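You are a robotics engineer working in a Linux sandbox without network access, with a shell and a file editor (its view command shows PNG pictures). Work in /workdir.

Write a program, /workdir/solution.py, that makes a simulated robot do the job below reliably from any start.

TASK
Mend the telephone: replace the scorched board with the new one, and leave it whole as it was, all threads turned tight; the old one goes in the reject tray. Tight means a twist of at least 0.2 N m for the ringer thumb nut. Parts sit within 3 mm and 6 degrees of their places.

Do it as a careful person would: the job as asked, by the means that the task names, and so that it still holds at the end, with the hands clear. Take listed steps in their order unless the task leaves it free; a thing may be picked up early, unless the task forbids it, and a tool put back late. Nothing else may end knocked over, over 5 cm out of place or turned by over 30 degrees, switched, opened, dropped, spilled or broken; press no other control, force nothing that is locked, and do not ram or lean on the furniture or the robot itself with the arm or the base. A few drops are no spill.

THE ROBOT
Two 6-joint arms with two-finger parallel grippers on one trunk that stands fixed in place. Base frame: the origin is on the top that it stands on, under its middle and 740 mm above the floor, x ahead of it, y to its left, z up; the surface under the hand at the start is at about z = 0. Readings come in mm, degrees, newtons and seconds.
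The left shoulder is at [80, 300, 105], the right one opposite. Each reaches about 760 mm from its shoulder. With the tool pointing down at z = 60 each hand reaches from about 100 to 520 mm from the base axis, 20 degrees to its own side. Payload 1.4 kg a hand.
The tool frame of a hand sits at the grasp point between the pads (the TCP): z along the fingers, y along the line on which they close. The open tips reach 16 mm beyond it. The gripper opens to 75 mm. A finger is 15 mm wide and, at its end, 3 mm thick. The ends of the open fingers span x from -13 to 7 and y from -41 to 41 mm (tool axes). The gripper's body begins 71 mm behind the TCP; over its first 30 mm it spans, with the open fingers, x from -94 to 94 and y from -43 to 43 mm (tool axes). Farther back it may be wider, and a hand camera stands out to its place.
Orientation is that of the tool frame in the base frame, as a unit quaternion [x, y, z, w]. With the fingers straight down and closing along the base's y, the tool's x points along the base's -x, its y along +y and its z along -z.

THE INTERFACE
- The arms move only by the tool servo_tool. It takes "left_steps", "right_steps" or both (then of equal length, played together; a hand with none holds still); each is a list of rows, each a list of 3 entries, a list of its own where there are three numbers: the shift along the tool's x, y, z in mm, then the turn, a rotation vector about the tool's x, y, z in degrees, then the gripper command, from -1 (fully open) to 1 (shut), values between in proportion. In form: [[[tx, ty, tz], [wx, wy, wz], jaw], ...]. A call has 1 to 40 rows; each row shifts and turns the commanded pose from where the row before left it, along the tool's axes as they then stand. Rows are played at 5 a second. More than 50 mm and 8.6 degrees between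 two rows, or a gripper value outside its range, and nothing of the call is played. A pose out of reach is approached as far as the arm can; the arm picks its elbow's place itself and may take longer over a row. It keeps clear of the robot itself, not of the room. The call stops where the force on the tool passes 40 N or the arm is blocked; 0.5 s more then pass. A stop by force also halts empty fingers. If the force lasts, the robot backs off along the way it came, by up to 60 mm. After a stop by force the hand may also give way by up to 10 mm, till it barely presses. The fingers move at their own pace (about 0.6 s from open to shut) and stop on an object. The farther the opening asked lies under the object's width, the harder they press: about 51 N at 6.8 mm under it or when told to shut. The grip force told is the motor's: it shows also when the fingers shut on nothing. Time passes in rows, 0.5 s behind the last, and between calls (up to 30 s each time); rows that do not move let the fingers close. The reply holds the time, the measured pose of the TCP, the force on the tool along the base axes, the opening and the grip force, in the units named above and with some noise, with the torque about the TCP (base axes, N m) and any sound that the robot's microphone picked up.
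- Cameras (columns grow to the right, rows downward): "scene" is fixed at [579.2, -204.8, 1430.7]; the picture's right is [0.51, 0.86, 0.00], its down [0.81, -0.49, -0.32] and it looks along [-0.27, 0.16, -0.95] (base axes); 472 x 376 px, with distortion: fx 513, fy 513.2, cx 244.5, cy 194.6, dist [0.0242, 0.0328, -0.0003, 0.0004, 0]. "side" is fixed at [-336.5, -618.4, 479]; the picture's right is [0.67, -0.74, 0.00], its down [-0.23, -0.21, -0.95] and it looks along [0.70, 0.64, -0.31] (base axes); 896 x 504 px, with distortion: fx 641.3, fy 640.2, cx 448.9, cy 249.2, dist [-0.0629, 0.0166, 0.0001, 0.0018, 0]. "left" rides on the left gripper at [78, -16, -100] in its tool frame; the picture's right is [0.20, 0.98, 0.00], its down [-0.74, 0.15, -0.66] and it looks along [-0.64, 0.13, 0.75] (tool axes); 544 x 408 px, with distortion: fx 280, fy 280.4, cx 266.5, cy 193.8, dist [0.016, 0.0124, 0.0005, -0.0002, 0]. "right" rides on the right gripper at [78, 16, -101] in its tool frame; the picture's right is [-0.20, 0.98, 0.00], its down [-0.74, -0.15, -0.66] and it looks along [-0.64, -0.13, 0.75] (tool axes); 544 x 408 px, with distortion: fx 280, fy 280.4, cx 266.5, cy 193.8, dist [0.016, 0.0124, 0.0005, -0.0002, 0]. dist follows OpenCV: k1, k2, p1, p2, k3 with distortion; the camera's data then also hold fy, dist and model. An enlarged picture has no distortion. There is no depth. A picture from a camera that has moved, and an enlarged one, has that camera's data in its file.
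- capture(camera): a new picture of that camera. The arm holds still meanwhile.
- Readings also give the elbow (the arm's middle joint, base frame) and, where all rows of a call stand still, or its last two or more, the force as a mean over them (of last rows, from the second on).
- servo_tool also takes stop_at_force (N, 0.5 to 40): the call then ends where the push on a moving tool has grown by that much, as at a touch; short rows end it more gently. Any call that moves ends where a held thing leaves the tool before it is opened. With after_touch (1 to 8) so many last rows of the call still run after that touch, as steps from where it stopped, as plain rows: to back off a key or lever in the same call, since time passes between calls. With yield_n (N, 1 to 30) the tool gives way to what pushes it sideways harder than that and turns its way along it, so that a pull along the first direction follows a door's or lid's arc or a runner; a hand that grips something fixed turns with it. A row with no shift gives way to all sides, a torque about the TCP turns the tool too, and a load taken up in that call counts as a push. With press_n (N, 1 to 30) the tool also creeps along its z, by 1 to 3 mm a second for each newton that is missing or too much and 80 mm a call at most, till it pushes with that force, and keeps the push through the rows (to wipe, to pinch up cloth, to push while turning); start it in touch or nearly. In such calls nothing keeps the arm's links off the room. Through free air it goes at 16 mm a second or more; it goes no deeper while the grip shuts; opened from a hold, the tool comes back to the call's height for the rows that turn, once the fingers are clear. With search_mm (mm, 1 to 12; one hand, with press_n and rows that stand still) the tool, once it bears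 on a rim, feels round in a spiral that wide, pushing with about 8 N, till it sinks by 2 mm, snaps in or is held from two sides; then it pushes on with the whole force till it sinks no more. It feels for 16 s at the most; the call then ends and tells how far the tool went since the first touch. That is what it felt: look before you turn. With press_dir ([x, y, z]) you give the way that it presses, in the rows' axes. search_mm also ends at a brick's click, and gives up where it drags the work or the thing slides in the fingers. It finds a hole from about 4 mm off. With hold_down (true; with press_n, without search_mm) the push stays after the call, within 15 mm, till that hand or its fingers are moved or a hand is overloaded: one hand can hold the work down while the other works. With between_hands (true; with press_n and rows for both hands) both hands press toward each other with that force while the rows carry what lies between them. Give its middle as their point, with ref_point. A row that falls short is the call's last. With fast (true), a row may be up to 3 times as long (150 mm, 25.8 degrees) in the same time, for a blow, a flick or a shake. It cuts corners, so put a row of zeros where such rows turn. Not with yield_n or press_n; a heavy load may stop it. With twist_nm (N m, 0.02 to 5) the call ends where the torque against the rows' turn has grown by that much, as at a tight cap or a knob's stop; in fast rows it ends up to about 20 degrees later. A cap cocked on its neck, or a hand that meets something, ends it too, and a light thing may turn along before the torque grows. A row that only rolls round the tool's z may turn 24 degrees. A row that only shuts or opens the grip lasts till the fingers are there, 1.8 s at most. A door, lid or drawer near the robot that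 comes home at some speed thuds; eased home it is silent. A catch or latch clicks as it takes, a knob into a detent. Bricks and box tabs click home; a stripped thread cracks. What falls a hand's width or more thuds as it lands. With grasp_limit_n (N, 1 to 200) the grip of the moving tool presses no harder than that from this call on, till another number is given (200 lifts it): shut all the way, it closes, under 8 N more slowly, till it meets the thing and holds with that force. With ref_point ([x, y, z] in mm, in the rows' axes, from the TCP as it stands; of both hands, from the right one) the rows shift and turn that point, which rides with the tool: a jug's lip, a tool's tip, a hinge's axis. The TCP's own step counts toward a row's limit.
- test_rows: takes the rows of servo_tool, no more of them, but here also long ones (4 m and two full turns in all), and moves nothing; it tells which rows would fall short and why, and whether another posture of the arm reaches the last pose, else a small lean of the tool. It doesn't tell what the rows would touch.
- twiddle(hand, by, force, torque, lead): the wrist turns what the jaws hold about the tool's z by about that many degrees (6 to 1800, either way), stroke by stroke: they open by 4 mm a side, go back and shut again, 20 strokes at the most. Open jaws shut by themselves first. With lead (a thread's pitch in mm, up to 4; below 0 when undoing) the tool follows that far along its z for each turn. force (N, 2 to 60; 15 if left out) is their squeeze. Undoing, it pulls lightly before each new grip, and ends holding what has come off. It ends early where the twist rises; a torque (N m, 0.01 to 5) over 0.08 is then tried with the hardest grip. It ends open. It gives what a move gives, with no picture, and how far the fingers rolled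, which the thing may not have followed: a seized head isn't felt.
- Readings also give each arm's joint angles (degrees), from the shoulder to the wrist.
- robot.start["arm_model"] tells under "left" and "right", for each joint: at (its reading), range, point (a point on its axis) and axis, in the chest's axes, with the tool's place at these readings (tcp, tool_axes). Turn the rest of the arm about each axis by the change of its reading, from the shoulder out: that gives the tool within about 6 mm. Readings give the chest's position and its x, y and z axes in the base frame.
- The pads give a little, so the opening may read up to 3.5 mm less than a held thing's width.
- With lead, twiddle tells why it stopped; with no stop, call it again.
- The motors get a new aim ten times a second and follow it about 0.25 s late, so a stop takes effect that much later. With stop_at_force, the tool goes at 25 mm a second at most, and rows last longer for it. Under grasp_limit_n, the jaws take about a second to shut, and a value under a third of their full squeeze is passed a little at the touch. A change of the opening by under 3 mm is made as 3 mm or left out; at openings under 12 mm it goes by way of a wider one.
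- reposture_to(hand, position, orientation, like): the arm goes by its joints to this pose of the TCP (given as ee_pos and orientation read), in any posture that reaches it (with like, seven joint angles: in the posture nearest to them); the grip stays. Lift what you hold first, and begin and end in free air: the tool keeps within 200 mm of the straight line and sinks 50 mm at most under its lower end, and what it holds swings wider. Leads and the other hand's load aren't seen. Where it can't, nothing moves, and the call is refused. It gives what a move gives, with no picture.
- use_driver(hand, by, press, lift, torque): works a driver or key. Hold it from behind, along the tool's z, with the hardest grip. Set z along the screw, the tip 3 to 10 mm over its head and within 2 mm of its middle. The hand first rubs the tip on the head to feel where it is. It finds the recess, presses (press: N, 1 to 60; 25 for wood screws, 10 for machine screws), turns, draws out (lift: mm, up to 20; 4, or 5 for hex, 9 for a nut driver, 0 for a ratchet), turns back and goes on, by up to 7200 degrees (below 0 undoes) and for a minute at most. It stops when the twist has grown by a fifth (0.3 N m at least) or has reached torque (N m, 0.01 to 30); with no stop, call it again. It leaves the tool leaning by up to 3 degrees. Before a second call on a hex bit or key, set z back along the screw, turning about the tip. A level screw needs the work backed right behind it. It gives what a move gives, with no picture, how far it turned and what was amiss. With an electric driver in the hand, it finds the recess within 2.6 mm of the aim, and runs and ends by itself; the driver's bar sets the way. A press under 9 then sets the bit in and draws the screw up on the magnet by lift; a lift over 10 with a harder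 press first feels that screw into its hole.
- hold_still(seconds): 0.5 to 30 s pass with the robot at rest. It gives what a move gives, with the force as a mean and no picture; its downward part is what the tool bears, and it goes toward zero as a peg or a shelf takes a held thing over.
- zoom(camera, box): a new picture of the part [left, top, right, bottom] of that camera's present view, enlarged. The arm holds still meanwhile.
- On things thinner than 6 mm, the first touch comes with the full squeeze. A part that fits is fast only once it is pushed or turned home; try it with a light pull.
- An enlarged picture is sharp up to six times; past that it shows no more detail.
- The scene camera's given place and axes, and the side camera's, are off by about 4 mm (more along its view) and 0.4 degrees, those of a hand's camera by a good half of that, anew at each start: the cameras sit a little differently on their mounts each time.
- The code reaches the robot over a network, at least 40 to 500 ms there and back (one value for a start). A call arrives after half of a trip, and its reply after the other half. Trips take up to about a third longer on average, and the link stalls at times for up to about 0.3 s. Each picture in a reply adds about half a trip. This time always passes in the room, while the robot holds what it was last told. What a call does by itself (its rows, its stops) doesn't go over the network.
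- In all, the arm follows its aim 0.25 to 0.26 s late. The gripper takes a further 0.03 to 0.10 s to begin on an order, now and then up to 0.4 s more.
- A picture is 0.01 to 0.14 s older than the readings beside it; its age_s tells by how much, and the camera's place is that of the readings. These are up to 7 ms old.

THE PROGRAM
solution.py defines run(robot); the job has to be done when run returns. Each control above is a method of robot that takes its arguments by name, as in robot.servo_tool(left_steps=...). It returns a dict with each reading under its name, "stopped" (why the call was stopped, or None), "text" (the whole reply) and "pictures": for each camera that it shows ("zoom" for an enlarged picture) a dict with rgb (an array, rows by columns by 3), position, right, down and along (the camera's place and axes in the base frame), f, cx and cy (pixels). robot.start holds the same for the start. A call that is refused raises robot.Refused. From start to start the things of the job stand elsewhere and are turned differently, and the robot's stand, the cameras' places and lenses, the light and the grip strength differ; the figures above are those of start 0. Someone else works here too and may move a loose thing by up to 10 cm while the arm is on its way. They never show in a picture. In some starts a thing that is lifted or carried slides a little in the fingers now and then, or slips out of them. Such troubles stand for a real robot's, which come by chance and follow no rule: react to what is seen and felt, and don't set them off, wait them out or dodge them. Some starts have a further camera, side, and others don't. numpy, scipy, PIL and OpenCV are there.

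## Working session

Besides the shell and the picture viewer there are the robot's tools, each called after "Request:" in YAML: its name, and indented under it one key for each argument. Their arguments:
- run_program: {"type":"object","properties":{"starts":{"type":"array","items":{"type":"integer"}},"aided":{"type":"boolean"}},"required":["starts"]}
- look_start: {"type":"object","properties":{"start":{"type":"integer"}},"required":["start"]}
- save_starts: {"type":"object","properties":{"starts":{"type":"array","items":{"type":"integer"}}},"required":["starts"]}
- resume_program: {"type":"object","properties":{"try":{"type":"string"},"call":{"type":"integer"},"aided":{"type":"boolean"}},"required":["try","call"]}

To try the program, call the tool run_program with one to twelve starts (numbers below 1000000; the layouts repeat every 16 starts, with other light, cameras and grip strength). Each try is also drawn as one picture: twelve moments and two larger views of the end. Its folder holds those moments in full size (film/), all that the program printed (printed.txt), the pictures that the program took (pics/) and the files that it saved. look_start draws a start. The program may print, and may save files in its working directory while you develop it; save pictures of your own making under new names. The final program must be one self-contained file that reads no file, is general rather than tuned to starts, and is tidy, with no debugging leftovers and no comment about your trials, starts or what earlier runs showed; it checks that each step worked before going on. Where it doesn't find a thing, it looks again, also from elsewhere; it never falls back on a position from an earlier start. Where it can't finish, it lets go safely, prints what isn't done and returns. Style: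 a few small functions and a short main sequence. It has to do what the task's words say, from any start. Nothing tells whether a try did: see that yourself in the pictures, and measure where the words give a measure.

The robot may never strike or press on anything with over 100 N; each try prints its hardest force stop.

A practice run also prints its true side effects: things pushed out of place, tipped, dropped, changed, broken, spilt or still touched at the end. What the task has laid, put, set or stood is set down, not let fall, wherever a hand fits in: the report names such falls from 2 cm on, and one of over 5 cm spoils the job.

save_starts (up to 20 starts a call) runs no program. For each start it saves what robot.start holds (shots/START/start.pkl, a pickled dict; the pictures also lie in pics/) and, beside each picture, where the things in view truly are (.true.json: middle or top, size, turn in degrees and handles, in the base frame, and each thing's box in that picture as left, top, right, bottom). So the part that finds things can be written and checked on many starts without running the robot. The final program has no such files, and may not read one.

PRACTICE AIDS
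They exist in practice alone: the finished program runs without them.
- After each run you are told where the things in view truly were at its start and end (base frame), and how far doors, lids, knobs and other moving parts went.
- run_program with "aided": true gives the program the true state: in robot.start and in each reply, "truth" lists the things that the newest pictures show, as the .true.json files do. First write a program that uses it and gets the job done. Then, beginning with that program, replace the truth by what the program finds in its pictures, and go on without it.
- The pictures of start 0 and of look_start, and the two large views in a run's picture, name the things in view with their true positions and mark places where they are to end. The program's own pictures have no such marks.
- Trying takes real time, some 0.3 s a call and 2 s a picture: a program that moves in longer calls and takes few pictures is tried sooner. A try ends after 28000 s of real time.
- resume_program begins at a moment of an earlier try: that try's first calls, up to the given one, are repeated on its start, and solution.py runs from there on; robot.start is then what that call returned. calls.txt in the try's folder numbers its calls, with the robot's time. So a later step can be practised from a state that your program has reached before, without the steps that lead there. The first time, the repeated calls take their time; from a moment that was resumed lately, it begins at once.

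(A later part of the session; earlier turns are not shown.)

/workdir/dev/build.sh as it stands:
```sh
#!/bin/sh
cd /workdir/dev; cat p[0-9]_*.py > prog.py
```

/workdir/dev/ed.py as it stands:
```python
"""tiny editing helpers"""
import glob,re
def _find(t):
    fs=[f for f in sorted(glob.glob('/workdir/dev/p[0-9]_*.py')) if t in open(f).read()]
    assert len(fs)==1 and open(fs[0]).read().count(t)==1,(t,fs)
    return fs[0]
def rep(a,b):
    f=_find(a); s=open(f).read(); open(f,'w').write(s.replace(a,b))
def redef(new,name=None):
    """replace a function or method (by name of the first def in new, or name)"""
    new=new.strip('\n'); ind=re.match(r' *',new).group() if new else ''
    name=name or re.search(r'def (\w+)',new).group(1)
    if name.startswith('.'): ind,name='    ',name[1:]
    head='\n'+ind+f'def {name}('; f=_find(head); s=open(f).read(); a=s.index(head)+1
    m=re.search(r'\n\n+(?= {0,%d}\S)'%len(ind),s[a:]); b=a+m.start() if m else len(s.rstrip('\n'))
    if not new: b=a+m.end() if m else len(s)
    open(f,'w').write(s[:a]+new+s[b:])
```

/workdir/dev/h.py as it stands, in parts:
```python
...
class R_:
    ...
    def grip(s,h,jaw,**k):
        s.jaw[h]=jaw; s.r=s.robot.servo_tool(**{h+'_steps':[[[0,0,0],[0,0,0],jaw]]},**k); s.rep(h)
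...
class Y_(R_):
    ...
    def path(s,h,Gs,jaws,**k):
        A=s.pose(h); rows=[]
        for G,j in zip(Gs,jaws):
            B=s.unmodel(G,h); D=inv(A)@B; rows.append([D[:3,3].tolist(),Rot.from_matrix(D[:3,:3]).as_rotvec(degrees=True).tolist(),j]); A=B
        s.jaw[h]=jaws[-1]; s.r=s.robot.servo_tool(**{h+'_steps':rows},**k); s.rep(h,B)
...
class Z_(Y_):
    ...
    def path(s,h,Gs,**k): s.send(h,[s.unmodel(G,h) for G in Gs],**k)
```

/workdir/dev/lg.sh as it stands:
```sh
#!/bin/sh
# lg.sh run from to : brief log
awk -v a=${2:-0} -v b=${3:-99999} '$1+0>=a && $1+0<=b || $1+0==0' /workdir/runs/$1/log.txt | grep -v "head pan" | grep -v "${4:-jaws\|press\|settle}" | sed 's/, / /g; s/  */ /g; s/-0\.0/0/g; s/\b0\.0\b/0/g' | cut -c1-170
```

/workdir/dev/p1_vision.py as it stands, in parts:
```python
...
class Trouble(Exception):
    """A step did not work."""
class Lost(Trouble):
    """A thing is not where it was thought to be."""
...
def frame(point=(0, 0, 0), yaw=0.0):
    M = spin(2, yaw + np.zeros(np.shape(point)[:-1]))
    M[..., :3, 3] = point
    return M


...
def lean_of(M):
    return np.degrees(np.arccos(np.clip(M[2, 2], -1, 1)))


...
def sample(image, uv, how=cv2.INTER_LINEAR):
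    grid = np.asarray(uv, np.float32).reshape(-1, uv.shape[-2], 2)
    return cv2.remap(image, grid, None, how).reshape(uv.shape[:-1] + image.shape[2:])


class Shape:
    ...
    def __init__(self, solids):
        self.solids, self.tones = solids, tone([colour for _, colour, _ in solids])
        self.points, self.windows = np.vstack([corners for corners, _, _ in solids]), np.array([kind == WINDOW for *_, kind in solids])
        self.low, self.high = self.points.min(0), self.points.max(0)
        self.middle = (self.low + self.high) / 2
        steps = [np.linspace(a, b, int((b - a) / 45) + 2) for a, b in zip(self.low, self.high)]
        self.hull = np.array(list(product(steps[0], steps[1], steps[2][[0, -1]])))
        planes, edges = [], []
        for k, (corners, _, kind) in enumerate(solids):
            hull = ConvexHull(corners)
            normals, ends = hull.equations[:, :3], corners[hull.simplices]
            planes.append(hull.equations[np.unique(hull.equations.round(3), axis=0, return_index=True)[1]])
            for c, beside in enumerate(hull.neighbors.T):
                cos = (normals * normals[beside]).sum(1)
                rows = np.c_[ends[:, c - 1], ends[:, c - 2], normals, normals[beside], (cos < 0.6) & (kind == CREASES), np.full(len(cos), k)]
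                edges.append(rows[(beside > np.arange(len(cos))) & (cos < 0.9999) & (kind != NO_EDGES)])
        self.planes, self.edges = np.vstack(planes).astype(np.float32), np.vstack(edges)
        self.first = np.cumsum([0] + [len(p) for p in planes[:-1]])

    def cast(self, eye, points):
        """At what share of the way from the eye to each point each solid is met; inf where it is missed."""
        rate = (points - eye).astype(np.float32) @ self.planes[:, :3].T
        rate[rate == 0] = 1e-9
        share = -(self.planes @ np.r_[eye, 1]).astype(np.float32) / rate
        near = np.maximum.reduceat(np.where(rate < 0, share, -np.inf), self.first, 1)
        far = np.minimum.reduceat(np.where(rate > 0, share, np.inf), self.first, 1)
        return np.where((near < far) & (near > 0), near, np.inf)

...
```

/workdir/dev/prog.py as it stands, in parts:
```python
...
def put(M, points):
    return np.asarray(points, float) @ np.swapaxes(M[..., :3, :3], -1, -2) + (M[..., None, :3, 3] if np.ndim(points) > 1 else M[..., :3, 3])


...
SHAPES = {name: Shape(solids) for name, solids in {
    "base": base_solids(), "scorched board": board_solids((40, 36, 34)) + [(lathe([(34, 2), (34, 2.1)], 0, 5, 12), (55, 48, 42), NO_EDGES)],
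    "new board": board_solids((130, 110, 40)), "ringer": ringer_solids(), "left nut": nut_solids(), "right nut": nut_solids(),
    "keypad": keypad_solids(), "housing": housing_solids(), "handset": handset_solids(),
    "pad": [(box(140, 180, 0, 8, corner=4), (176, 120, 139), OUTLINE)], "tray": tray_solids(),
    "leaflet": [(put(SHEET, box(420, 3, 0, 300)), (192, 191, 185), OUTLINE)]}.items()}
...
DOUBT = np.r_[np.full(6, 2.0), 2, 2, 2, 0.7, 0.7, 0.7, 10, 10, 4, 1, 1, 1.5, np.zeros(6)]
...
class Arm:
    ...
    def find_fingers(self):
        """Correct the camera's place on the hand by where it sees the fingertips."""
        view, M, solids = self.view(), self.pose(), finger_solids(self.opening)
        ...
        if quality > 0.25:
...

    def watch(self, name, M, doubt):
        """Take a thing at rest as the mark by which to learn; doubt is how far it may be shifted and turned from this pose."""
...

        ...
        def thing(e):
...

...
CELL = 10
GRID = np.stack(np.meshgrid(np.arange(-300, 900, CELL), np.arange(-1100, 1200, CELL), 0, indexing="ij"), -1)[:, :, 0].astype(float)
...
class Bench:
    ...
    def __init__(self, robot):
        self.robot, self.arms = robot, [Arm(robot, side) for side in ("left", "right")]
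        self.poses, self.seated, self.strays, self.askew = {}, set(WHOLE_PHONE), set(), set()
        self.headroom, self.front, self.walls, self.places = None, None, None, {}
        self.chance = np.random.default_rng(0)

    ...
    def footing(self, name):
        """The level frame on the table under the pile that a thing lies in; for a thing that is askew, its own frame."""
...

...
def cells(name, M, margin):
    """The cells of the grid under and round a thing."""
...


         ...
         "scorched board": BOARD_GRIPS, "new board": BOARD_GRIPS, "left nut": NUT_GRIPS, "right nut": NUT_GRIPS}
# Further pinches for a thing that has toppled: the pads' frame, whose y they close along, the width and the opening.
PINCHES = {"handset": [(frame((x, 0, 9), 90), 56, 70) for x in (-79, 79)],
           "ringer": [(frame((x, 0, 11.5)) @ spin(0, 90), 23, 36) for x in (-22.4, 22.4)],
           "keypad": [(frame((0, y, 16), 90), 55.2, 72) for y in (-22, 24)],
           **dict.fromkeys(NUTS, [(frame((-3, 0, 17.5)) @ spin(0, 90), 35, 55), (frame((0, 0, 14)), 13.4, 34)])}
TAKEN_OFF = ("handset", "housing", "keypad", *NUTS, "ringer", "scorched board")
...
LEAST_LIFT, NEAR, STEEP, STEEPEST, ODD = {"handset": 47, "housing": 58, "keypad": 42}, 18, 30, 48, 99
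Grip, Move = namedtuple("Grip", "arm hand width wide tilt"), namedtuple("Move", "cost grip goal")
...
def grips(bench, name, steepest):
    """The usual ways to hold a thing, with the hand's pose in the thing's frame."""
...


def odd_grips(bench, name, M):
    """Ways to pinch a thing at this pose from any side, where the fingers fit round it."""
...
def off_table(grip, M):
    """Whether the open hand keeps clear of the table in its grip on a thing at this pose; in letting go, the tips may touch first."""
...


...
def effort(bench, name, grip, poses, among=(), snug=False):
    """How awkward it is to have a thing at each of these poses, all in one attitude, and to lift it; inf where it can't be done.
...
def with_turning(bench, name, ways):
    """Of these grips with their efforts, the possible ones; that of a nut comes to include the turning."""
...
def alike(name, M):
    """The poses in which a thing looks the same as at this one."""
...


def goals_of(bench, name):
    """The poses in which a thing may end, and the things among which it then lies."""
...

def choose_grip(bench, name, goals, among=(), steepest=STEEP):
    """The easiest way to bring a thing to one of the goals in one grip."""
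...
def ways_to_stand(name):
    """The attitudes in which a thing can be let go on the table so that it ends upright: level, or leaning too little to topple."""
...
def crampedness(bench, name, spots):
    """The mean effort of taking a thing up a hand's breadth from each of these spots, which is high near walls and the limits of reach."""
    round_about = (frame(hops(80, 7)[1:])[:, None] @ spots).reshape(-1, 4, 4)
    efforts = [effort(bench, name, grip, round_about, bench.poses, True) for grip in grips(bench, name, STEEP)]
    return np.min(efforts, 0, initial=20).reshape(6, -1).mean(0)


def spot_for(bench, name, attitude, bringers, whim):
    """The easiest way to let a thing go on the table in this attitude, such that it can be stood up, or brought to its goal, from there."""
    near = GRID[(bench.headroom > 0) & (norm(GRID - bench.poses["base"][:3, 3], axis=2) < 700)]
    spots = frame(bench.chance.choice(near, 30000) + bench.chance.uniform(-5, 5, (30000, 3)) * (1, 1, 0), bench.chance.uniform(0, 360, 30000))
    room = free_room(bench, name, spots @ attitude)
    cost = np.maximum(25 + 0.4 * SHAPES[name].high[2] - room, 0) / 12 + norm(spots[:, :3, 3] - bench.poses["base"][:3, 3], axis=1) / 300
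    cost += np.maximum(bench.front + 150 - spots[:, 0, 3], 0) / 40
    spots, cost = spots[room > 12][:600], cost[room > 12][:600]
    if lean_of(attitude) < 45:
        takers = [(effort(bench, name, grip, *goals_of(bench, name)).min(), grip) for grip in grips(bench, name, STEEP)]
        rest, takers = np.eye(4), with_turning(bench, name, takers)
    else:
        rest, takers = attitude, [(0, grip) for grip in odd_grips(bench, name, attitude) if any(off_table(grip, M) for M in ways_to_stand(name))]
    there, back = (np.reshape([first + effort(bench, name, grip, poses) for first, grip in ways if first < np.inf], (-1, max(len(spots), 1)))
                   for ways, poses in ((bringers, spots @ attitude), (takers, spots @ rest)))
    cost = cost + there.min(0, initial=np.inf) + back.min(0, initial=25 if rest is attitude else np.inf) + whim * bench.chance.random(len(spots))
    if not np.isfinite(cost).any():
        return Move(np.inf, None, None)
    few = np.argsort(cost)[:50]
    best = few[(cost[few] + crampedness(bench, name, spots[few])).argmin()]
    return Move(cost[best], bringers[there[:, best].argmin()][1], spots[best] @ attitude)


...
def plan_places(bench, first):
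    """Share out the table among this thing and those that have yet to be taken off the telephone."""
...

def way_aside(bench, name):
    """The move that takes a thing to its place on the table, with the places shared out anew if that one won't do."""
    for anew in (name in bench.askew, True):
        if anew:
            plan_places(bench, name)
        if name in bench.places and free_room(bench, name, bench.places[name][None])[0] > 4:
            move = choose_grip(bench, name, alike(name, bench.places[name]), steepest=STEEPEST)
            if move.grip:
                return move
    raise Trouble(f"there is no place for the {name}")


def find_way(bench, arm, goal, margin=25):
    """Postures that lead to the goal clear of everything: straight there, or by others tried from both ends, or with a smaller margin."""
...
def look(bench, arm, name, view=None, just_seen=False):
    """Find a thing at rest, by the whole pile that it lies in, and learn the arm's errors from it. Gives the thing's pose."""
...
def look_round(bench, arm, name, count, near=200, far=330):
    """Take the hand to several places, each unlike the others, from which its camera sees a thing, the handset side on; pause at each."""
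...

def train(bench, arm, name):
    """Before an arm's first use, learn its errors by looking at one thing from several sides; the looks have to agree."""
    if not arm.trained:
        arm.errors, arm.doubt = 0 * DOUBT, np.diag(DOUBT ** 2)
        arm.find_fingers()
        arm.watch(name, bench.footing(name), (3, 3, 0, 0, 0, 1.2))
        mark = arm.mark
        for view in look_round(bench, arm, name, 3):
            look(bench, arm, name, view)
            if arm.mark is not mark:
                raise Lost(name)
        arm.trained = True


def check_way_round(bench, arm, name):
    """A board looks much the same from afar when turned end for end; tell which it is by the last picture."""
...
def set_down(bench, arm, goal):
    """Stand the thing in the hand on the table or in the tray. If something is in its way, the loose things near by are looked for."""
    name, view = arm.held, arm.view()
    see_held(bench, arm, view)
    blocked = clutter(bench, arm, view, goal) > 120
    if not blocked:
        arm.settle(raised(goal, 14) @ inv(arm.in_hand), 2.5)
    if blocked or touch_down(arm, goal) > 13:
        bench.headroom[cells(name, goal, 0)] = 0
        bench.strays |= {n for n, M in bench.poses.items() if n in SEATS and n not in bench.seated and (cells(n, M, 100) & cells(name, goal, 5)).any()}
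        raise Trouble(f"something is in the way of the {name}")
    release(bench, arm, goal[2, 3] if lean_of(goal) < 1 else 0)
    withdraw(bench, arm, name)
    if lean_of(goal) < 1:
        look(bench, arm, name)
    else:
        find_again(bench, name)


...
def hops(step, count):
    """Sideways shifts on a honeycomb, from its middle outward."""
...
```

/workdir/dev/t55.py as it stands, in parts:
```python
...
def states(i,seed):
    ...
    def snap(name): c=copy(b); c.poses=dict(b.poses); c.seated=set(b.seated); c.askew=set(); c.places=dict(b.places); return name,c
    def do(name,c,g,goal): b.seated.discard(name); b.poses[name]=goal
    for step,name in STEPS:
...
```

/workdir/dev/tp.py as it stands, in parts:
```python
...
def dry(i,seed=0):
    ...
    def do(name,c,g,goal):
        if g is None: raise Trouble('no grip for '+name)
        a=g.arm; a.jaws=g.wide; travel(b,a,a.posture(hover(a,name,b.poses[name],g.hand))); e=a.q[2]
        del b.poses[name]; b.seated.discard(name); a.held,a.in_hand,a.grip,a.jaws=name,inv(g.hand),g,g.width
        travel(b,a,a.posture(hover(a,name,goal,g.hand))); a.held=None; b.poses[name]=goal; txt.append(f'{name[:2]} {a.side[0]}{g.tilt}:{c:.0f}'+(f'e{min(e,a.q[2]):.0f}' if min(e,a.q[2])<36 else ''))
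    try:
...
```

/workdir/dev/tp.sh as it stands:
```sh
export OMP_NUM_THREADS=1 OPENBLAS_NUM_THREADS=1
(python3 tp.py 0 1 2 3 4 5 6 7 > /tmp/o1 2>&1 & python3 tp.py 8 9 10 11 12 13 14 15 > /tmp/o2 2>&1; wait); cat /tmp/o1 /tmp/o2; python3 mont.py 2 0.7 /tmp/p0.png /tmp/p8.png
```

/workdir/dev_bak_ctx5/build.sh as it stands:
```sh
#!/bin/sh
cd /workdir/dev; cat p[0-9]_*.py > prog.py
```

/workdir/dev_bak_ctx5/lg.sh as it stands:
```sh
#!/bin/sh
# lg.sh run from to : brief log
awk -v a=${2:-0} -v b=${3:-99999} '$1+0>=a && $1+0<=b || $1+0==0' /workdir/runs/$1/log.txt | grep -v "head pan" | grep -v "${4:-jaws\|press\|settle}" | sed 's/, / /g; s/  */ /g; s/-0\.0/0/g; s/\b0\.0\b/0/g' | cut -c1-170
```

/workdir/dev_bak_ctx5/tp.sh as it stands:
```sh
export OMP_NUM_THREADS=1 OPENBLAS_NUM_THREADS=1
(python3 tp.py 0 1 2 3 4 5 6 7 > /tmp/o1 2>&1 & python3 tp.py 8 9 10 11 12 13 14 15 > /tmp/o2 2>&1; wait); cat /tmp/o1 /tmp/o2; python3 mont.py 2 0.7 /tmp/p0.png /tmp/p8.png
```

```bash
cd /workdir/dev; cat t55.py t55.sh; rm -f bench*.pkl; cat ts.py | head -20; sed -i "s/txt.append(f'{name\[:2\]} {a.side\[0\]}{g.tilt}:{c:.0f}'/txt.append(f'{name[:2]} {a.side[0]}{g.tilt}:{c:.0f}'+extra/; s/^    def do(name,c,g,goal):/    def do(name,c,g,goal):\n        extra=f' r{free_room(b,name,goal[None])[0]:.0f} k{crampedness(b,name,goal[None])[0]:.0f}' if abs(goal[2,3])<.1 else ''/" tp.py; sh tp.sh | cut -c1-230
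```

```text
"""how often can a part not be had after it has been slid by 55..95 mm?"""
from dv import *
import tp,os
def states(i,seed):
    b=tp.bench_of(i); b.chance=np.random.default_rng(seed)
    def snap(name): c=copy(b); c.poses=dict(b.poses); c.seated=set(b.seated); c.askew=set(); c.places=dict(b.places); return name,c
    def do(name,c,g,goal): b.seated.discard(name); b.poses[name]=goal
    for step,name in STEPS:
        if step is bring_near:
            yield snap(name); plan_places(b,name)
            if name in b.places: do(name,*way_aside(b,name))
        elif step is put_aside: do(name,*way_aside(b,name))
        else:
            if needs_regrip(b,name): do(name,*way_aside(b,name))
            if name not in b.seated: yield snap(name)
            do(name,*choose_grip(b,name,*goals_of(b,name)))
            if step is not reject: b.seated.add(name)
def slides(b,name,n,rng):
    M=b.poses[name]; out=[]
    _,T=start(b.layout); tr=T['tray'][:2,3]
    for _ in range(200):
        a=rng.uniform(0,2*np.pi); N=frame(rng.uniform(55,95)*np.array([np.cos(a),np.sin(a),0]))@M@spin(2,rng.uniform(-10,10))
        c=cells(name,N,3); P=put(N,SHAPES[name].hull)
        if any((c&cells(o,K,0)).any() for o,K in b.poses.items() if o not in (name,'leaflet') and not (o=='pad' and name=='new board')): continue
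        if (c&(norm(GRID,axis=2)<50)).any() or any((c&(abs(GRID-a.foot[:3,3])[...,:2]<(40,100)).all(2)).any() for a in b.arms): continue
        L=put(inv(b.poses['leaflet']),P)
        if ((abs(L[:,0])<210)&(L[:,1]>-96)).any() or (P[:,:2]>tr+(385+30,870+30)).any() or P[:,0].min()<tr[0]-405-30: continue
        if (c&(b.headroom==0)&(GRID[...,1]<tr[1]-120)&(GRID[...,0]>tr[0]-150)).any(): continue
        out.append(N)
        if len(out)==n: break
    return out
if __name__=='__main__':
  rng=np.random.default_rng(0); bad=[]; tot={}; K=__import__('collections').Counter()
  for i in map(int,sys.argv[1:]):
    t=time.time(); line=[]
    for name,b in states(i,int(os.environ.get('SEED',0))):
        b.layout=i; M=b.poses[name]; S=slides(b,name,5 if name in NUTS else 9,rng); f=0
        for N in S:
            b.poses[name]=N
            u=usable(b,name,STEEPEST)
            if not u: f+=1; c=copy(b); c.poses=dict(b.poses); bad.append((i,name,c,M)); K['none']+=1; continue
            g=min(u,key=lambda w:w[0])[1]; r=b.room(g.arm,g.arm.posture(N@g.hand)[None],None,(name,*b.poses),-99)[0]
            K['odd' if g.tilt==ODD else 'neg' if r<0 else 'ok']+=1
        line.append(f'{name[:2]}{name[-1]} {f}/{len(S)}'); tot.setdefault(name,[]).append(f/max(len(S),1))
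    pass
  print({k:round(np.mean(v),2) for k,v in tot.items()})
  print(K)
  pickle.dump(bad,open(f'/tmp/bad{sys.argv[1]}.pkl','wb'))
export OMP_NUM_THREADS=1 OPENBLAS_NUM_THREADS=1
(python3 t55.py 0 1 2 3 4 5 6 7 > /tmp/o1 2>&1 & python3 t55.py 8 9 10 11 12 13 14 15 > /tmp/o2 2>&1; wait); cat /tmp/o1 /tmp/o2
import sys; sys.path.insert(0,'/workdir/dev')
from dv import *
class Fake:
    def __init__(s,i): s.start,s.T=start(i); s.d=pickle.load(open(glob.glob(f'/workdir/runs/01[78]_start{i}/survey.pkl')[0],'rb')); s.k=-1
    def capture(s,camera): s.k+=1; return {'pictures':{'scene':s.d['scene'][s.k][0]}}
def bench_of(i):
    r=Fake(i); b=Bench(r)
    for a in b.arms:
        def follow(path,*x,a=a,**k): a.q=a.goal=np.array(path[-1],float)
        a.follow=follow
    keep=prog.map_bench
    def mb(bench,view,reach): b.view=view; keep(bench,view,reach)
    prog.map_bench=mb; survey(b); prog.map_bench=keep
    for a in b.arms: del a.follow
    return b,r.T
if __name__=='__main__':
  ims=[];maps=[]
  for i in range(16):
    t=time.time(); b,T=bench_of(i)
    print('\n',i,round(time.time()-t,1),*[(n,change(T[n],b.poses[n])[[0,1,5]].round().tolist()) for n in ('base','new board','tray','leaflet') if n in T],b.walls,T['tray'][:2,3]+(385,870))
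0 22 ha r24:4 r38 k1 ho l18:3 r17 k2 ke r6:2 r34 k1 le l6:7 r21 k1 ri r12:7 r27 k1 ri r6:2 r26 k1 sc r6:2 ne l0:2 ri r6:2 le l6:7 ri r6:7 ke r6:2 ho l18:3 ha r24:4
1 24 RELAY ne l0:1 r48 k1 ha r12:6 r19 k2 ho r6:4 r5 k1 ke r-6:3 r16 k5 le r6:7 r39 k3 ri r6:7 r23 k1 ri r12:2 r33 k2 sc r0:1 ne r0:2 ri r12:2 le r6:7 ri r6:7 ke r-6:2 ho r6:4 ha r12:6
2 25 ha l18:3 r26 k1 ho l18:3 r21 k12 ke r6:2 r38 k2 le l12:6 r40 k1 ri l6:7 r38 k2 ri l0:2 r19 k1 sc r12:2 ne l0:1 ri l0:2 le l12:6 ri l6:7 ke r6:2 ho l18:3 ha l18:3
3 25 ha l18:3 r32 k6 ho r30:5 r55 k2 ke r0:2 r43 k1 le l12:7 r21 k1 ri r12:8 r48 k1 ri r12:3 r26 k1 sc r6:2 ne l0:2 ri r12:3 le l12:7 ri r12:8 ke r0:2 ho r30:5 ha l18:2
4 21 ha l6:5 r50 k1 ho l12:4 r24 k1 ke l0:1 r29 k1 le l12:7 r39 k2 ri l6:7 r38 k1 ri l0:2 r15 k1 sc l0:2 ne l12:2 ri l0:2 le l12:7 ri l6:7 ke l0:1 ho l12:4 ha l6:5
5 17 RELAY ne l42:8 r34 k1 ha l6:5 r22 k3 ho l24:6 r13 k4 ke l0:1 r34 k1 le l12:7 r50 k2 ri l12:8 r48 k2 ri l12:3 r32 k2 sc l0:2 ne l0:2 ri l12:3 le l12:7 ri l12:8 ke l0:1 ho l24:6 ha l6:5
6 25 RELAY ne l0:1 r44 k1 ha l30:5 r43 k1 ho r12:4 r31 k1 ke r6:2 r22 k1 le r6:7 r34 k1 ri r6:7 r24 k1 ri r6:2 r30 k2 sc r0:2 ne r0:2 ri r6:2 le r6:7 ri r6:7 ke r6:2 ho r12:4 ha l30:5
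7 21 ha l0:5 r29 k1 ho l18:4 r18 k2 ke l0:1 r20 k1 le l12:7 r31 k1 ri l6:7 r26 k1 ri l12:3 r35 k2 sc l0:1 ne l18:3 ri l12:3 le l12:7 ri l6:7 ke l0:1 ho l18:4 ha l0:4
8 20 ha l12:2 r31 k2 ho l12:3 r16 k2 ke r6:2 r47 k1 le l12:7 r49 k1 ri l6:7 r27 k1 ri l0:3 r15 k2 sc r12:2 ne l0:1 ri l0:2 le l6:10 ri l6:7 ke r6:2 ho l12:3 ha l12:2
9 18 ha l12:4 r18 k5 ho l24:5 r20 k1 ke r6:2 r46 k1 le l12:7 r16 k1 ri l12:8 r53 k4 ri l0:3 r17 k1 sc r12:2 ne l0:1 ri l0:2 le l12:7 ri l12:8 ke r6:2 ho l24:4 ha l12:4
10 22 ha l30:5 r44 k1e35 ho r18:4 r32 k1 ke r0:1 r28 k1 le r6:7 r30 k1 ri r6:7 r43 k2 ri r12:3 r31 k2 sc r0:2 ne l18:3 ri r12:3 le r6:7 ri r6:7 ke r0:1 ho r18:4 ha l30:5e35
11 21 ha l18:4 r25 k1 ho l18:2 r20 k6 ke l6:1 r14 k5 le l6:9 r27 k4 ri l6:7 r21 k1 ri l0:3 r36 k2 RELAY sc l0:2 r5 k1 sc r0:2 ne l6:2 ri l0:2 le l12:7 ri l6:7 ke l6:1 ho l18:2 ha l18:4
12 20 ha r0:4 r56 k1 ho r6:3 r28 k1 ke r-6:2 r34 k3 le r12:7 r40 k1 ri r6:7 r22 k1 ri r6:2 r59 k2 sc r0:1 ne r24:4 ri r6:2 le r12:7 ri r6:7 ke r-6:2 ho r6:3 ha r0:4
13 21 ha r18:3 r44 k1 ho r18:3 r30 k1 ke l6:2 r40 k1 le r18:12 r50 k2 ri r6:7 r22 k1 ri r6:2 r31 k1 sc r0:2 ne l6:2 ri r6:2 le r18:12 ri r6:7 ke l6:2 ho r18:3 ha r18:3
14 22 ha r18:3 r22 k1 ho r24:4 r25 k3 ke r0:2 r20 k1 le r12:10 r38 k2 ri r6:7 r36 k2 ri r0:2 r21 k1 sc r0:2 ne l12:2 ri r0:2 le r12:10 ri r6:7 ke r0:2 ho r24:4 ha r18:3
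15 20 ha l18:2 r38 k2 ho l18:3 r15 k3 ke l-12:2 r48 k1 le l12:7 r53 k2 ri r6:7 r28 k1 ri r6:2 r12 k1 sc r6:2 ne l0:2 ri r6:2 le l12:7 ri r6:7 ke l-12:2 ho l18:3 ha l18:2
```

View /tmp/a.png

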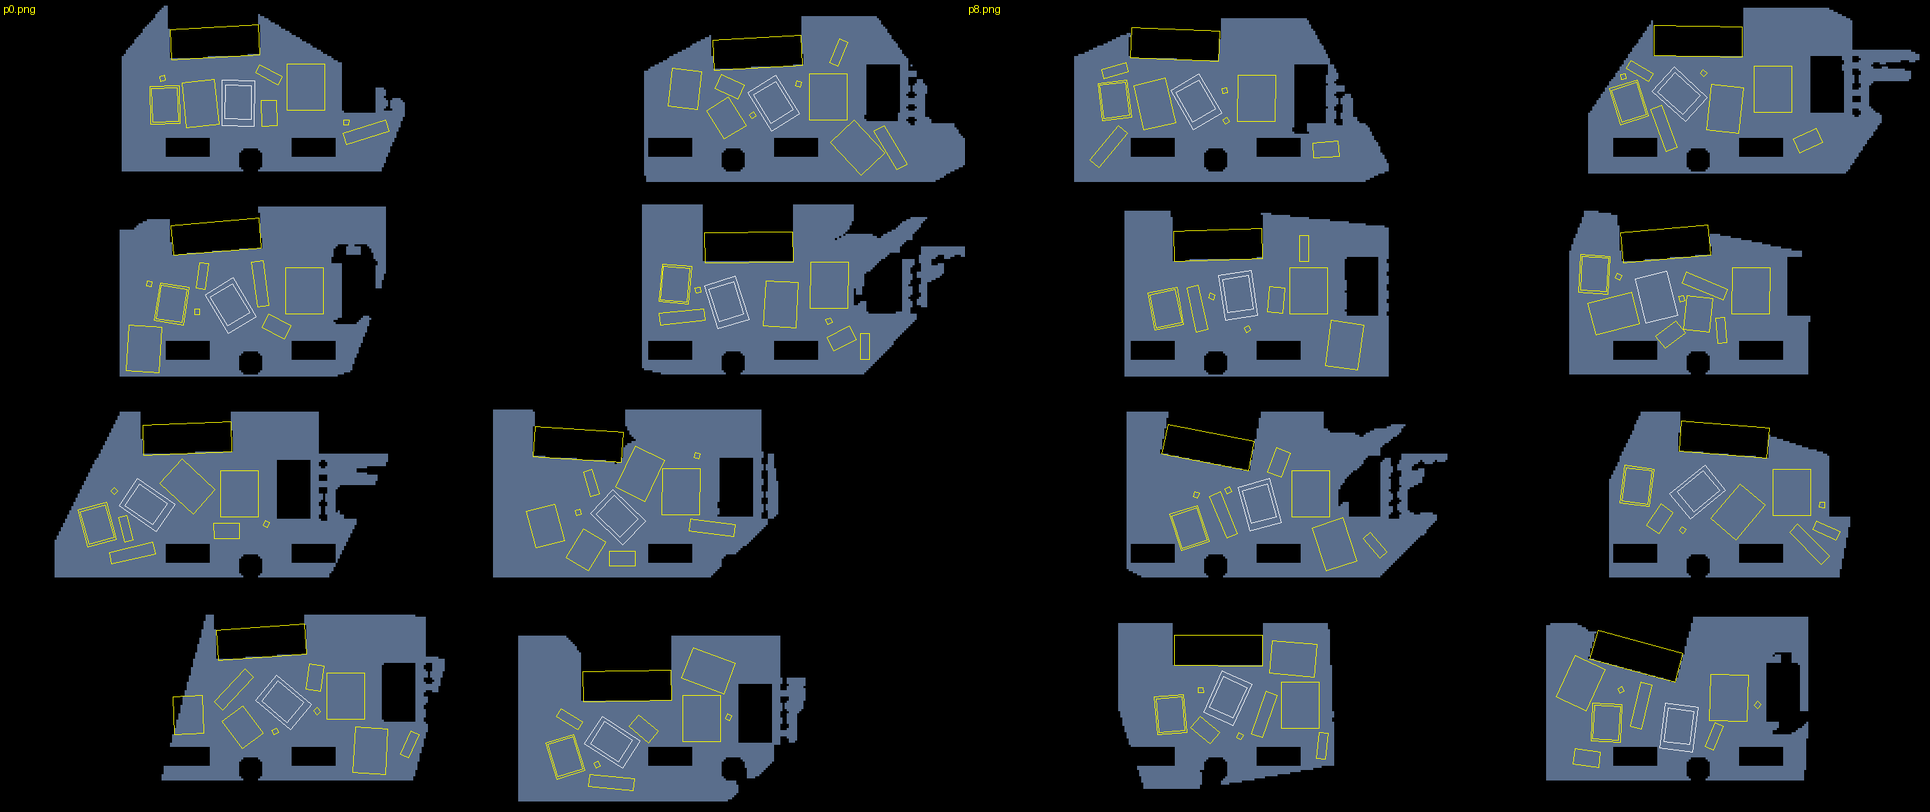

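```bash
cd /workdir; for d in runs/045_start* runs/041_start*; do echo -n "${d#runs/} "; for t in tray "new board"; do grep -m1 "look $t" $d/log.txt | sed 's/.*moved \[\([^]]*\)\].*/\1/' | awk -F, '{printf "| %5.1f %5.1f %4.1f ", $1,$2,$6}'; done; echo; done; sh dev/lg.sh 045_start64 0 75 'settle\|jaws\|sights\|withdraw\|carry\|survey\|train\|held\|lift' | cut -c1-200 | head -34
```

```text
045_start49 |  -1.3   8.9 -0.3 |   0.3   1.2  0.4 
045_start50 |   2.2  -3.2 -0.4 |  -2.1  -8.5  1.0 
045_start54 |   4.0   3.1 -0.1 |  -0.5   0.3 -0.3 
045_start58 |  -2.1 -11.7  1.1 |  -1.7  -1.2  0.4 
045_start60 |   0.4   0.6  1.8 |  -0.4  -8.3 -0.7 
045_start61 |  -0.1 -11.8  0.6 |  -4.2  -1.2  0.9 
045_start62 |  -1.0   4.5  0.1 |  -3.5   1.5 -0.4 
045_start63 |  -4.0   7.3  0.8 |  -4.6 -13.1  2.1 
045_start64 
045_start65 |   3.3  -9.5  1.4 |   0.8   0.7  0.6 
045_start66 |  -4.7  -0.2  0.5 |   0.2  -2.4  0.7 
045_start67 |  -3.7  -2.5  0.4 |  -1.1  -1.7  0.5 
041_start33 |  -2.3  -2.6  1.8 |   1.2  -0.5  0.8 
041_start35 |  -2.1  -1.4  0.1 |  -1.3   1.3  0.0 
041_start36 |  -0.2  -0.6 -0.4 |  -1.7   0.4  0.1 
041_start37 |  -7.0  -0.5 -1.0 |  -0.9  -0.2  0.6 
041_start39 |  -3.5   1.1 -0.7 |  -0.0  -3.2  0.4 
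041_start40 |  -3.5   5.5 -0.2 |  -1.5  -2.3 -0.0 
041_start41 |  -4.6   3.6 -0.4 |  -1.8  -0.7  0.5 
041_start42 |  -1.3  -8.3  0.2 |  -0.2   0.5 -0.1 
041_start43 |   2.5   3.8  0.1 |  -7.4   2.1  1.4 
041_start44 |   1.2   2.1 -0.2 |  -2.2  -1.7  0.1 
041_start45 |   4.1   5.4  0.5 |  -4.1  -0.6  0.8 
041_start47 |   1.1   1.2 -0.7 |  -0.5  -2.2  0.4 
 9 20 {'tray': [349.2 -245.4 89.8] 'pad': [259.7 427.7 -88.5] 'new board': [260.5 428.8 -88.0] 'base': [282.2 77.4 -90.5] 'leaflet': [585.9 187.0 -86.7]} [730. 620.]
 9 20 ==== STEP 0 bring_near new board real 20 cpu 5
 9 20 plan_places new board
 9 20 ==== STEP 1 put_aside handset real 97 cpu 24
 9 20 reach_for handset left tilt18
 10 20 fingers left [0.56] [1.1 1.6 4.5 -0.1 0 0.1]
 12 46 look base [0.53] [0 4.5] moved [0.7 -0.1 -0.6 0 0 -0.8] arm [-7.9 -0.5 0.6] T[-4.9 12.0 -0.6 -0.3] 0
 14 51 look base [0.56] [2.4 9.1] moved [-0.6 0.5 -0.1 0 0 0.4] arm [5.5 -0.2 4.6] T[-5.5 12.5 -0.1 0.1] 0
 16 56 look base [0.53] [8.1 8.1] moved [0.1 -0.2 -0.2 0 0.1 0.1] arm [1.5 -0.5 -1.6] T[-5.4 12.4 -0.2 0.3] 0
 18 65 look base [0.49] [6.3 6.4] moved [0.6 0.1 0 -0.1 0 -0.1] arm [0.8 -1.2 -0.3] T[-4.9 12.5 0 0.2] 0
 20 68 look base [0.5] [6.1 6.1] moved [0.1 0.1 0.1 0 0 0] arm [0.1 -0.2 0] T[-4.8 12.6 0.1 0.2] 0
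 22 70 look base [0.48] [6.1 6.2] moved [-0.3 -0.1 -0.1 0 0 0] arm [-0.1 0 0] T[-5.1 12.5 -0.1 0.2] 0
 25 75 look base [0.5] [6.1 6.1] moved [0.1 0.3 0.2 0.1 0 0.1] arm [0 0 0.2] T[-5.1 12.7 0.2 0.2] 0
 30 86 set_down
 31 86 clutter 0
 33 90 touch_down 0.7
 38 97 look handset [0.41] [3.0 3.0] moved [0.8 0 0.1 0 0 0.2] arm [0.4 0.1 0.3] T[14.2 4.2 0.1 0.7] 0
 38 97 ==== STEP 2 put_aside housing real 210 cpu 36
 38 97 reach_for housing right tilt24
 39 97 fingers right [0.65] [-0.6 0.5 2.1 0 0 0]
 42 103 look base [0.6] [0 7.2] moved [0.1 -0.7 -0.3 0 0 -0.4] arm [-8.2 -6.5 6.0] T[-5.0 12.0 -0.3 -0.2] 0
 44 108 look base [0.54] [8.4 8.5] moved [0.1 0.2 0 0 0 0.1] arm [-0.2 -0.3 0.8] T[-4.9 12.2 0 -0.1] 0
 46 114 look base [0.55] [7.6 7.7] moved [0.4 -0.4 0.1 0.1 0 -0.3] arm [-0.2 -0.4 1.3] T[-4.5 11.8 0.1 -0.4] 0
 48 120 look base [0.47] [6.6 6.6] moved [-0.3 -0.1 0.1 0 0.1 0] arm [0.3 -0.3 0.9] T[-4.9 11.7 0.1 -0.4] 0
 50 123 look base [0.45] [6.3 6.3] moved [-0.3 -0.7 0.1 -0.1 0.1 0.1] arm [0.4 -0.8 -0.3] T[-5.1 11.0 0.1 -0.2] 0
 52 126 look base [0.48] [7.1 7.1] moved [0.5 0.6 0.2 0 0 0] arm [0.1 -0.2 0.1] T[-4.6 11.6 0.2 -0.2] 0
 60 133 look base [0.44] [5.5 5.5] moved [0.1 -0.2 0.1 0.1 0 0] arm [0 0 0.1] T[-4.5 11.4 0.1 -0.2] 0
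 61 136 ! ['heard: pop']
 65 147 set_down
 66 147 clutter 0
 74 157 touch_down 15.3
 74 157 PRINT housing: something is in the way of the housing
 74 157 back_off
 75 158 back_off
```

```bash
cd /workdir/dev; cat > /tmp/e.py <<'E'
import sys; sys.path.insert(0,'/workdir/dev')
from ed import *
rep('''        self.middle = (self.low + self.high) / 2
        steps = [np.linspace(a, b, int((b - a) / 45) + 2) for a, b in zip(self.low, self.high)]
        self.hull = np.array(list(product(steps[0], steps[1], steps[2][[0, -1]])))
''','''        self.middle, self.hull = (self.low + self.high) / 2, self.lattice(45)
''')
rep('''    def cast(self, eye, points):''','''    def lattice(self, step):
        """Points at most this far apart on the bottom and the top of the box round the thing."""
        x, y, z = (np.linspace(a, b, int((b - a) / step) + 2) for a, b in zip(self.low, self.high))
        return np.array(list(product(x, y, z[[0, -1]])))

    def cast(self, eye, points):''')
redef('''def under(layer, name, poses):
    """The values of a map of the table under a thing, with a row for each of these poses."""
    return sample(layer, (put(poses, SHAPES[name].lattice(20)) - GRID[0, 0])[..., 1::-1] / CELL)


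def free_room(bench, name, poses):
    """How far a thing on the table at each of these poses is from the nearest cell that isn't free."""
    free = bench.headroom > SHAPES[name].high[2]
    for other, M in bench.poses.items():
        if other != name and other != "leaflet":
            free &= ~cells(other, M, 0)
    return under(cv2.distanceTransform(free.astype(np.uint8), cv2.DIST_L2, 5) * CELL - CELL / 2, name, poses).min(1)
''','free_room')
redef('''def rate_spots(bench, name, spots, attitude, bringers):
    """Of these spots on the table, the best few for letting a thing go in this attitude, as moves.

    From there it has to be possible to bring the thing to its goal or, if it is left lying, to stand it up.
    """
    room = np.concatenate([free_room(bench, name, some @ attitude) for some in np.array_split(spots, 10)])
    spots, room = spots[room > 8][:700], room[room > 8][:700]
    if not len(spots):
        return []
    cost = np.maximum(25 + 0.4 * SHAPES[name].high[2] - room, 0) / 12 + (np.maximum(26 - room, 0) / 8) ** 2
    cost += norm(spots[:, :3, 3] - bench.poses["base"][:3, 3], axis=1) / 300 + np.maximum(bench.front + 150 - spots[:, 0, 3], 0) / 40
    cost += 30 * under(bench.shunned, name, spots).mean(1)
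    if lean_of(attitude) < 45:
        takers = [(effort(bench, name, grip, *goals_of(bench, name)).min(), grip) for grip in grips(bench, name, STEEP)]
        rest, takers = np.eye(4), with_turning(bench, name, takers)
    else:
        rest, takers = attitude, [(0, grip) for grip in odd_grips(bench, name, attitude) if any(off_table(grip, M) for M in ways_to_stand(name))]
    there, back = (np.reshape([first + effort(bench, name, grip, poses) for first, grip in ways if first < np.inf], (-1, len(spots)))
                   for ways, poses in ((bringers, spots @ attitude), (takers, spots @ rest)))
    cost += there.min(0, initial=np.inf) + back.min(0, initial=25 if rest is attitude else np.inf)
    few = np.argsort(cost)[:min(60, np.isfinite(cost).sum())]
    return [Move(cost[k] + cramped, bringers[there[:, k].argmin()][1], spots[k] @ attitude) for k, cramped in zip(few, crampedness(bench, name, spots[few]))]


def spot_for(bench, name, attitude, bringers, whim):
    """The easiest way to let a thing go in this attitude: sought all over the table, then round the best spots found."""
    reach = np.min([norm(GRID - grip.arm.foot[:3, 3], axis=2) for _, grip in bringers], 0)
    near, moves = bench.chance.choice(GRID[(bench.headroom > 0) & (reach < 620)], 30000), []
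    spots = frame(near + bench.chance.uniform(-5, 5, (30000, 3)) * (1, 1, 0), bench.chance.uniform(0, 360, 30000))
    for _ in range(2):
        moves += rate_spots(bench, name, spots, attitude, bringers)
        if not moves:
            return Move(np.inf, None, None)
        moves = sorted(moves, key=lambda move: move.cost + whim * bench.chance.random())[:12]
        spots = np.array([move.goal @ inv(attitude) for move in moves] * 100)
        spots = spots @ frame(bench.chance.normal(0, (16, 16, 0), (len(spots), 3)), bench.chance.normal(0, 8, len(spots)))
    return moves[0]
''','spot_for')
rep('''return np.min(efforts, 0, initial=20).reshape(6, -1).mean(0)''','''return np.min(efforts, 0, initial=24).reshape(6, len(spots)).mean(0)''')
rep('hops(80, 7)','hops(88, 7)')
rep('''        self.headroom, self.front, self.walls, self.places = None, None, None, {}
''','''        self.headroom, self.front, self.walls = None, None, None
        self.places, self.shunned = {}, np.zeros(GRID.shape[:2])
''')
rep('''        bench.headroom[cells(name, goal, 0)] = 0
''','''        bench.places, bench.shunned = {}, bench.shunned + cells(name, goal, 0)
''')
redef('''def way_aside(bench, name):
    """The move that takes a thing to its place on the table, or to a roomier one close by; failing that, the places are shared out anew."""
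    for anew in (name in bench.askew, True):
        if anew:
            plan_places(bench, name)
        if name in bench.places:
            nearby = frame(hops(4, 37)) @ bench.places[name]
            room = np.minimum(free_room(bench, name, nearby), 16)
            move = choose_grip(bench, name, alike(name, nearby[room.argmax()]), steepest=STEEPEST)
            if move.grip and room.max() > 6:
                return move
    raise Trouble(f"there is no place for the {name}")
''')
redef('''def train(bench, arm, name):
    """Before an arm's first use, learn its errors by looking at one thing from several sides; the looks have to agree. Then look at the tray."""
    if not arm.trained:
        arm.errors, arm.doubt = 0 * DOUBT, np.diag(DOUBT ** 2)
        arm.find_fingers()
        arm.watch(name, bench.footing(name), (3, 3, 0, 0, 0, 1.2))
        mark = arm.mark
        for view in look_round(bench, arm, name, 3):
            look(bench, arm, name, view)
            if arm.mark is not mark:
                raise Lost(name)
        arm.trained = True
        for view in look_round(bench, arm, "tray", 1):
            look(bench, arm, "tray", view)
''')
rep('''           "keypad": [(frame((0, y, 16), 90), 55.2, 72) for y in (-22, 24)],
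''','''           "keypad": [(frame((0, y, 16), 90), 55.2, 72) for y in (-22, 24)], "housing": [(frame((x, 52, 75)), 21.3, 32) for x in (-13, 13)],
''')
rep("# Further pinches for a thing that has toppled:","# Further pinches for a thing that has toppled or lies far off:")
E
python3 /tmp/e.py; sh build.sh; rm bench*.pkl; sh tp.sh | cut -c1-150
```

```text
0 42 ha r24:4 r40 k1 ho l18:3 r21 k2 ke r6:2 r42 k1 le l6:9 r38 k2 ri r12:8 r54 k1 ri r6:2 r32 k2 sc r6:2 ne l0:1 ri r6:2 le l6:9 ri r6:8 ke r6:2 ho l
1 53 RELAY ne l0:1 r36 k1 ha r18:6 r89 k3e36 ho r6:3 r28 k1 ke r-6:3 r21 k9 le r6:7 r33 k1 ri r6:7 r31 k1 ri r12:2 r36 k2 sc r0:1 ne r0:2 ri r12:2 le 
2 45 ha l18:3 r36 k1 ho l18:5 r16 k10 ke l0:1 r34 k2 le l12:6 r44 k1 ri l6:7 r37 k1 ri l0:2 r36 k2 sc r12:2 ne l0:2 ri l0:2 le l12:6 ri l6:7 ke l0:1 h
3 46 ha r30:5 r51 k1 ho r30:4 r62 k2 ke l0:1 r31 k2 le l6:7 r22 k3 ri r12:8 r61 k1 ri r12:2 r38 k1 sc r6:2 ne l0:2 ri r12:2 le l6:7 ri r12:8 ke l0:1 h
4 42 ha l0:5 r45 k1 ho l12:4 r26 k2 ke l0:2 r27 k2 le l6:7 r44 k1 ri l6:7 r40 k2 ri l12:3 r35 k2 sc l0:2 ne l12:2 ri l12:3 le l6:7 ri l6:7 ke l0:2 ho 
5 45 RELAY ne l42:8 r35 k1 ha l0:5 r29 k1 ho l24:6 r26 k8 ke l0:1 r42 k1 le l6:7 r32 k1 ri l12:7 r37 k2 ri l0:1 r34 k2 sc l0:2 ne l0:2 ri l0:1 le l6:7
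6 56 RELAY ne l0:1 r35 k1 ha l30:5 r46 k1 ho r12:4 r32 k1 ke r0:2 r32 k1 le r6:7 r41 k2 ri r12:7 r27 k1 ri r6:2 r47 k1 sc r0:2 ne r0:2 ri r6:2 le r6:7
7 42 ha l0:4 r45 k1 ho l18:4 r27 k2 ke l0:1 r28 k2 le l6:7 r30 k1 ri l6:7 r31 k1 ri l12:3 r34 k2 sc l0:1 ne l18:3 ri l12:3 le l6:7 ri l6:7 ke l0:1 ho 
8 43 ha l12:2 r44 k1 ho l12:2 r34 k4 ke r6:2 r41 k1 le l12:7 r39 k1 ri l6:7 r27 k3 ri l6:2 r37 k3 sc r12:2 ne l0:1 ri l6:2 le l12:7 ri l6:7 ke r6:2 ho
9 43 ha l12:3 r17 k5 !!!! housing there is no clear way for the left arm
10 42 ha l30:5 r49 k1e35 ho r18:4 r36 k1 ke r0:1 r41 k1 le r6:7 r38 k2 ri r12:7 r35 k3 ri r12:3 r35 k2 sc r0:2 ne l18:3 ri r12:3 le r6:7 ri r12:7 ke r
11 45 ha l18:4 r26 k3 ho l18:2 r30 k8 ke l0:1 r16 k2 le l6:8 r40 k2 ri l12:7 r45 k1 ri l0:1 r35 k9 RELAY sc l0:2 r18 k1 sc r6:2 ne l6:2 ri l0:1 le l6:
12 41 ha r0:4 r44 k1 ho r6:3 r28 k1 ke r-6:2 r36 k4 le r6:7 r24 k1 ri r12:7 r41 k1 ri r0:2 r37 k1 sc r0:1 ne r24:4 ri r0:2 le r6:7 ri r12:7 ke r-6:2 h
13 42 ha r18:3 r47 k1 ho r18:3 r31 k1 ke l6:2 r40 k1 le r18:11 r45 k2 ri r6:7 r39 k1 ri r12:2 r36 k1 sc r0:2 ne l6:2 ri r12:2 le r18:11 ri r6:7 ke l6:
14 45 ha r18:3 r42 k1 ho r24:4 r26 k4 ke r0:2 r26 k2 le r12:9 r34 k1 ri r12:7 r39 k1 ri r0:2 r27 k1 sc r0:2 ne l12:2 ri r0:2 le r12:9 ri r12:7 ke r0:2
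15 42 ha l18:2 r43 k1 ho l12:3 r16 k2 ke l0:3 r40 k2 le l6:11 r41 k2 ri r6:7 r45 k2 ri r6:2 r34 k1 sc r6:2 ne l0:1 ri r6:2 le l12:7 ri r6:7 ke l0:3 ho
```

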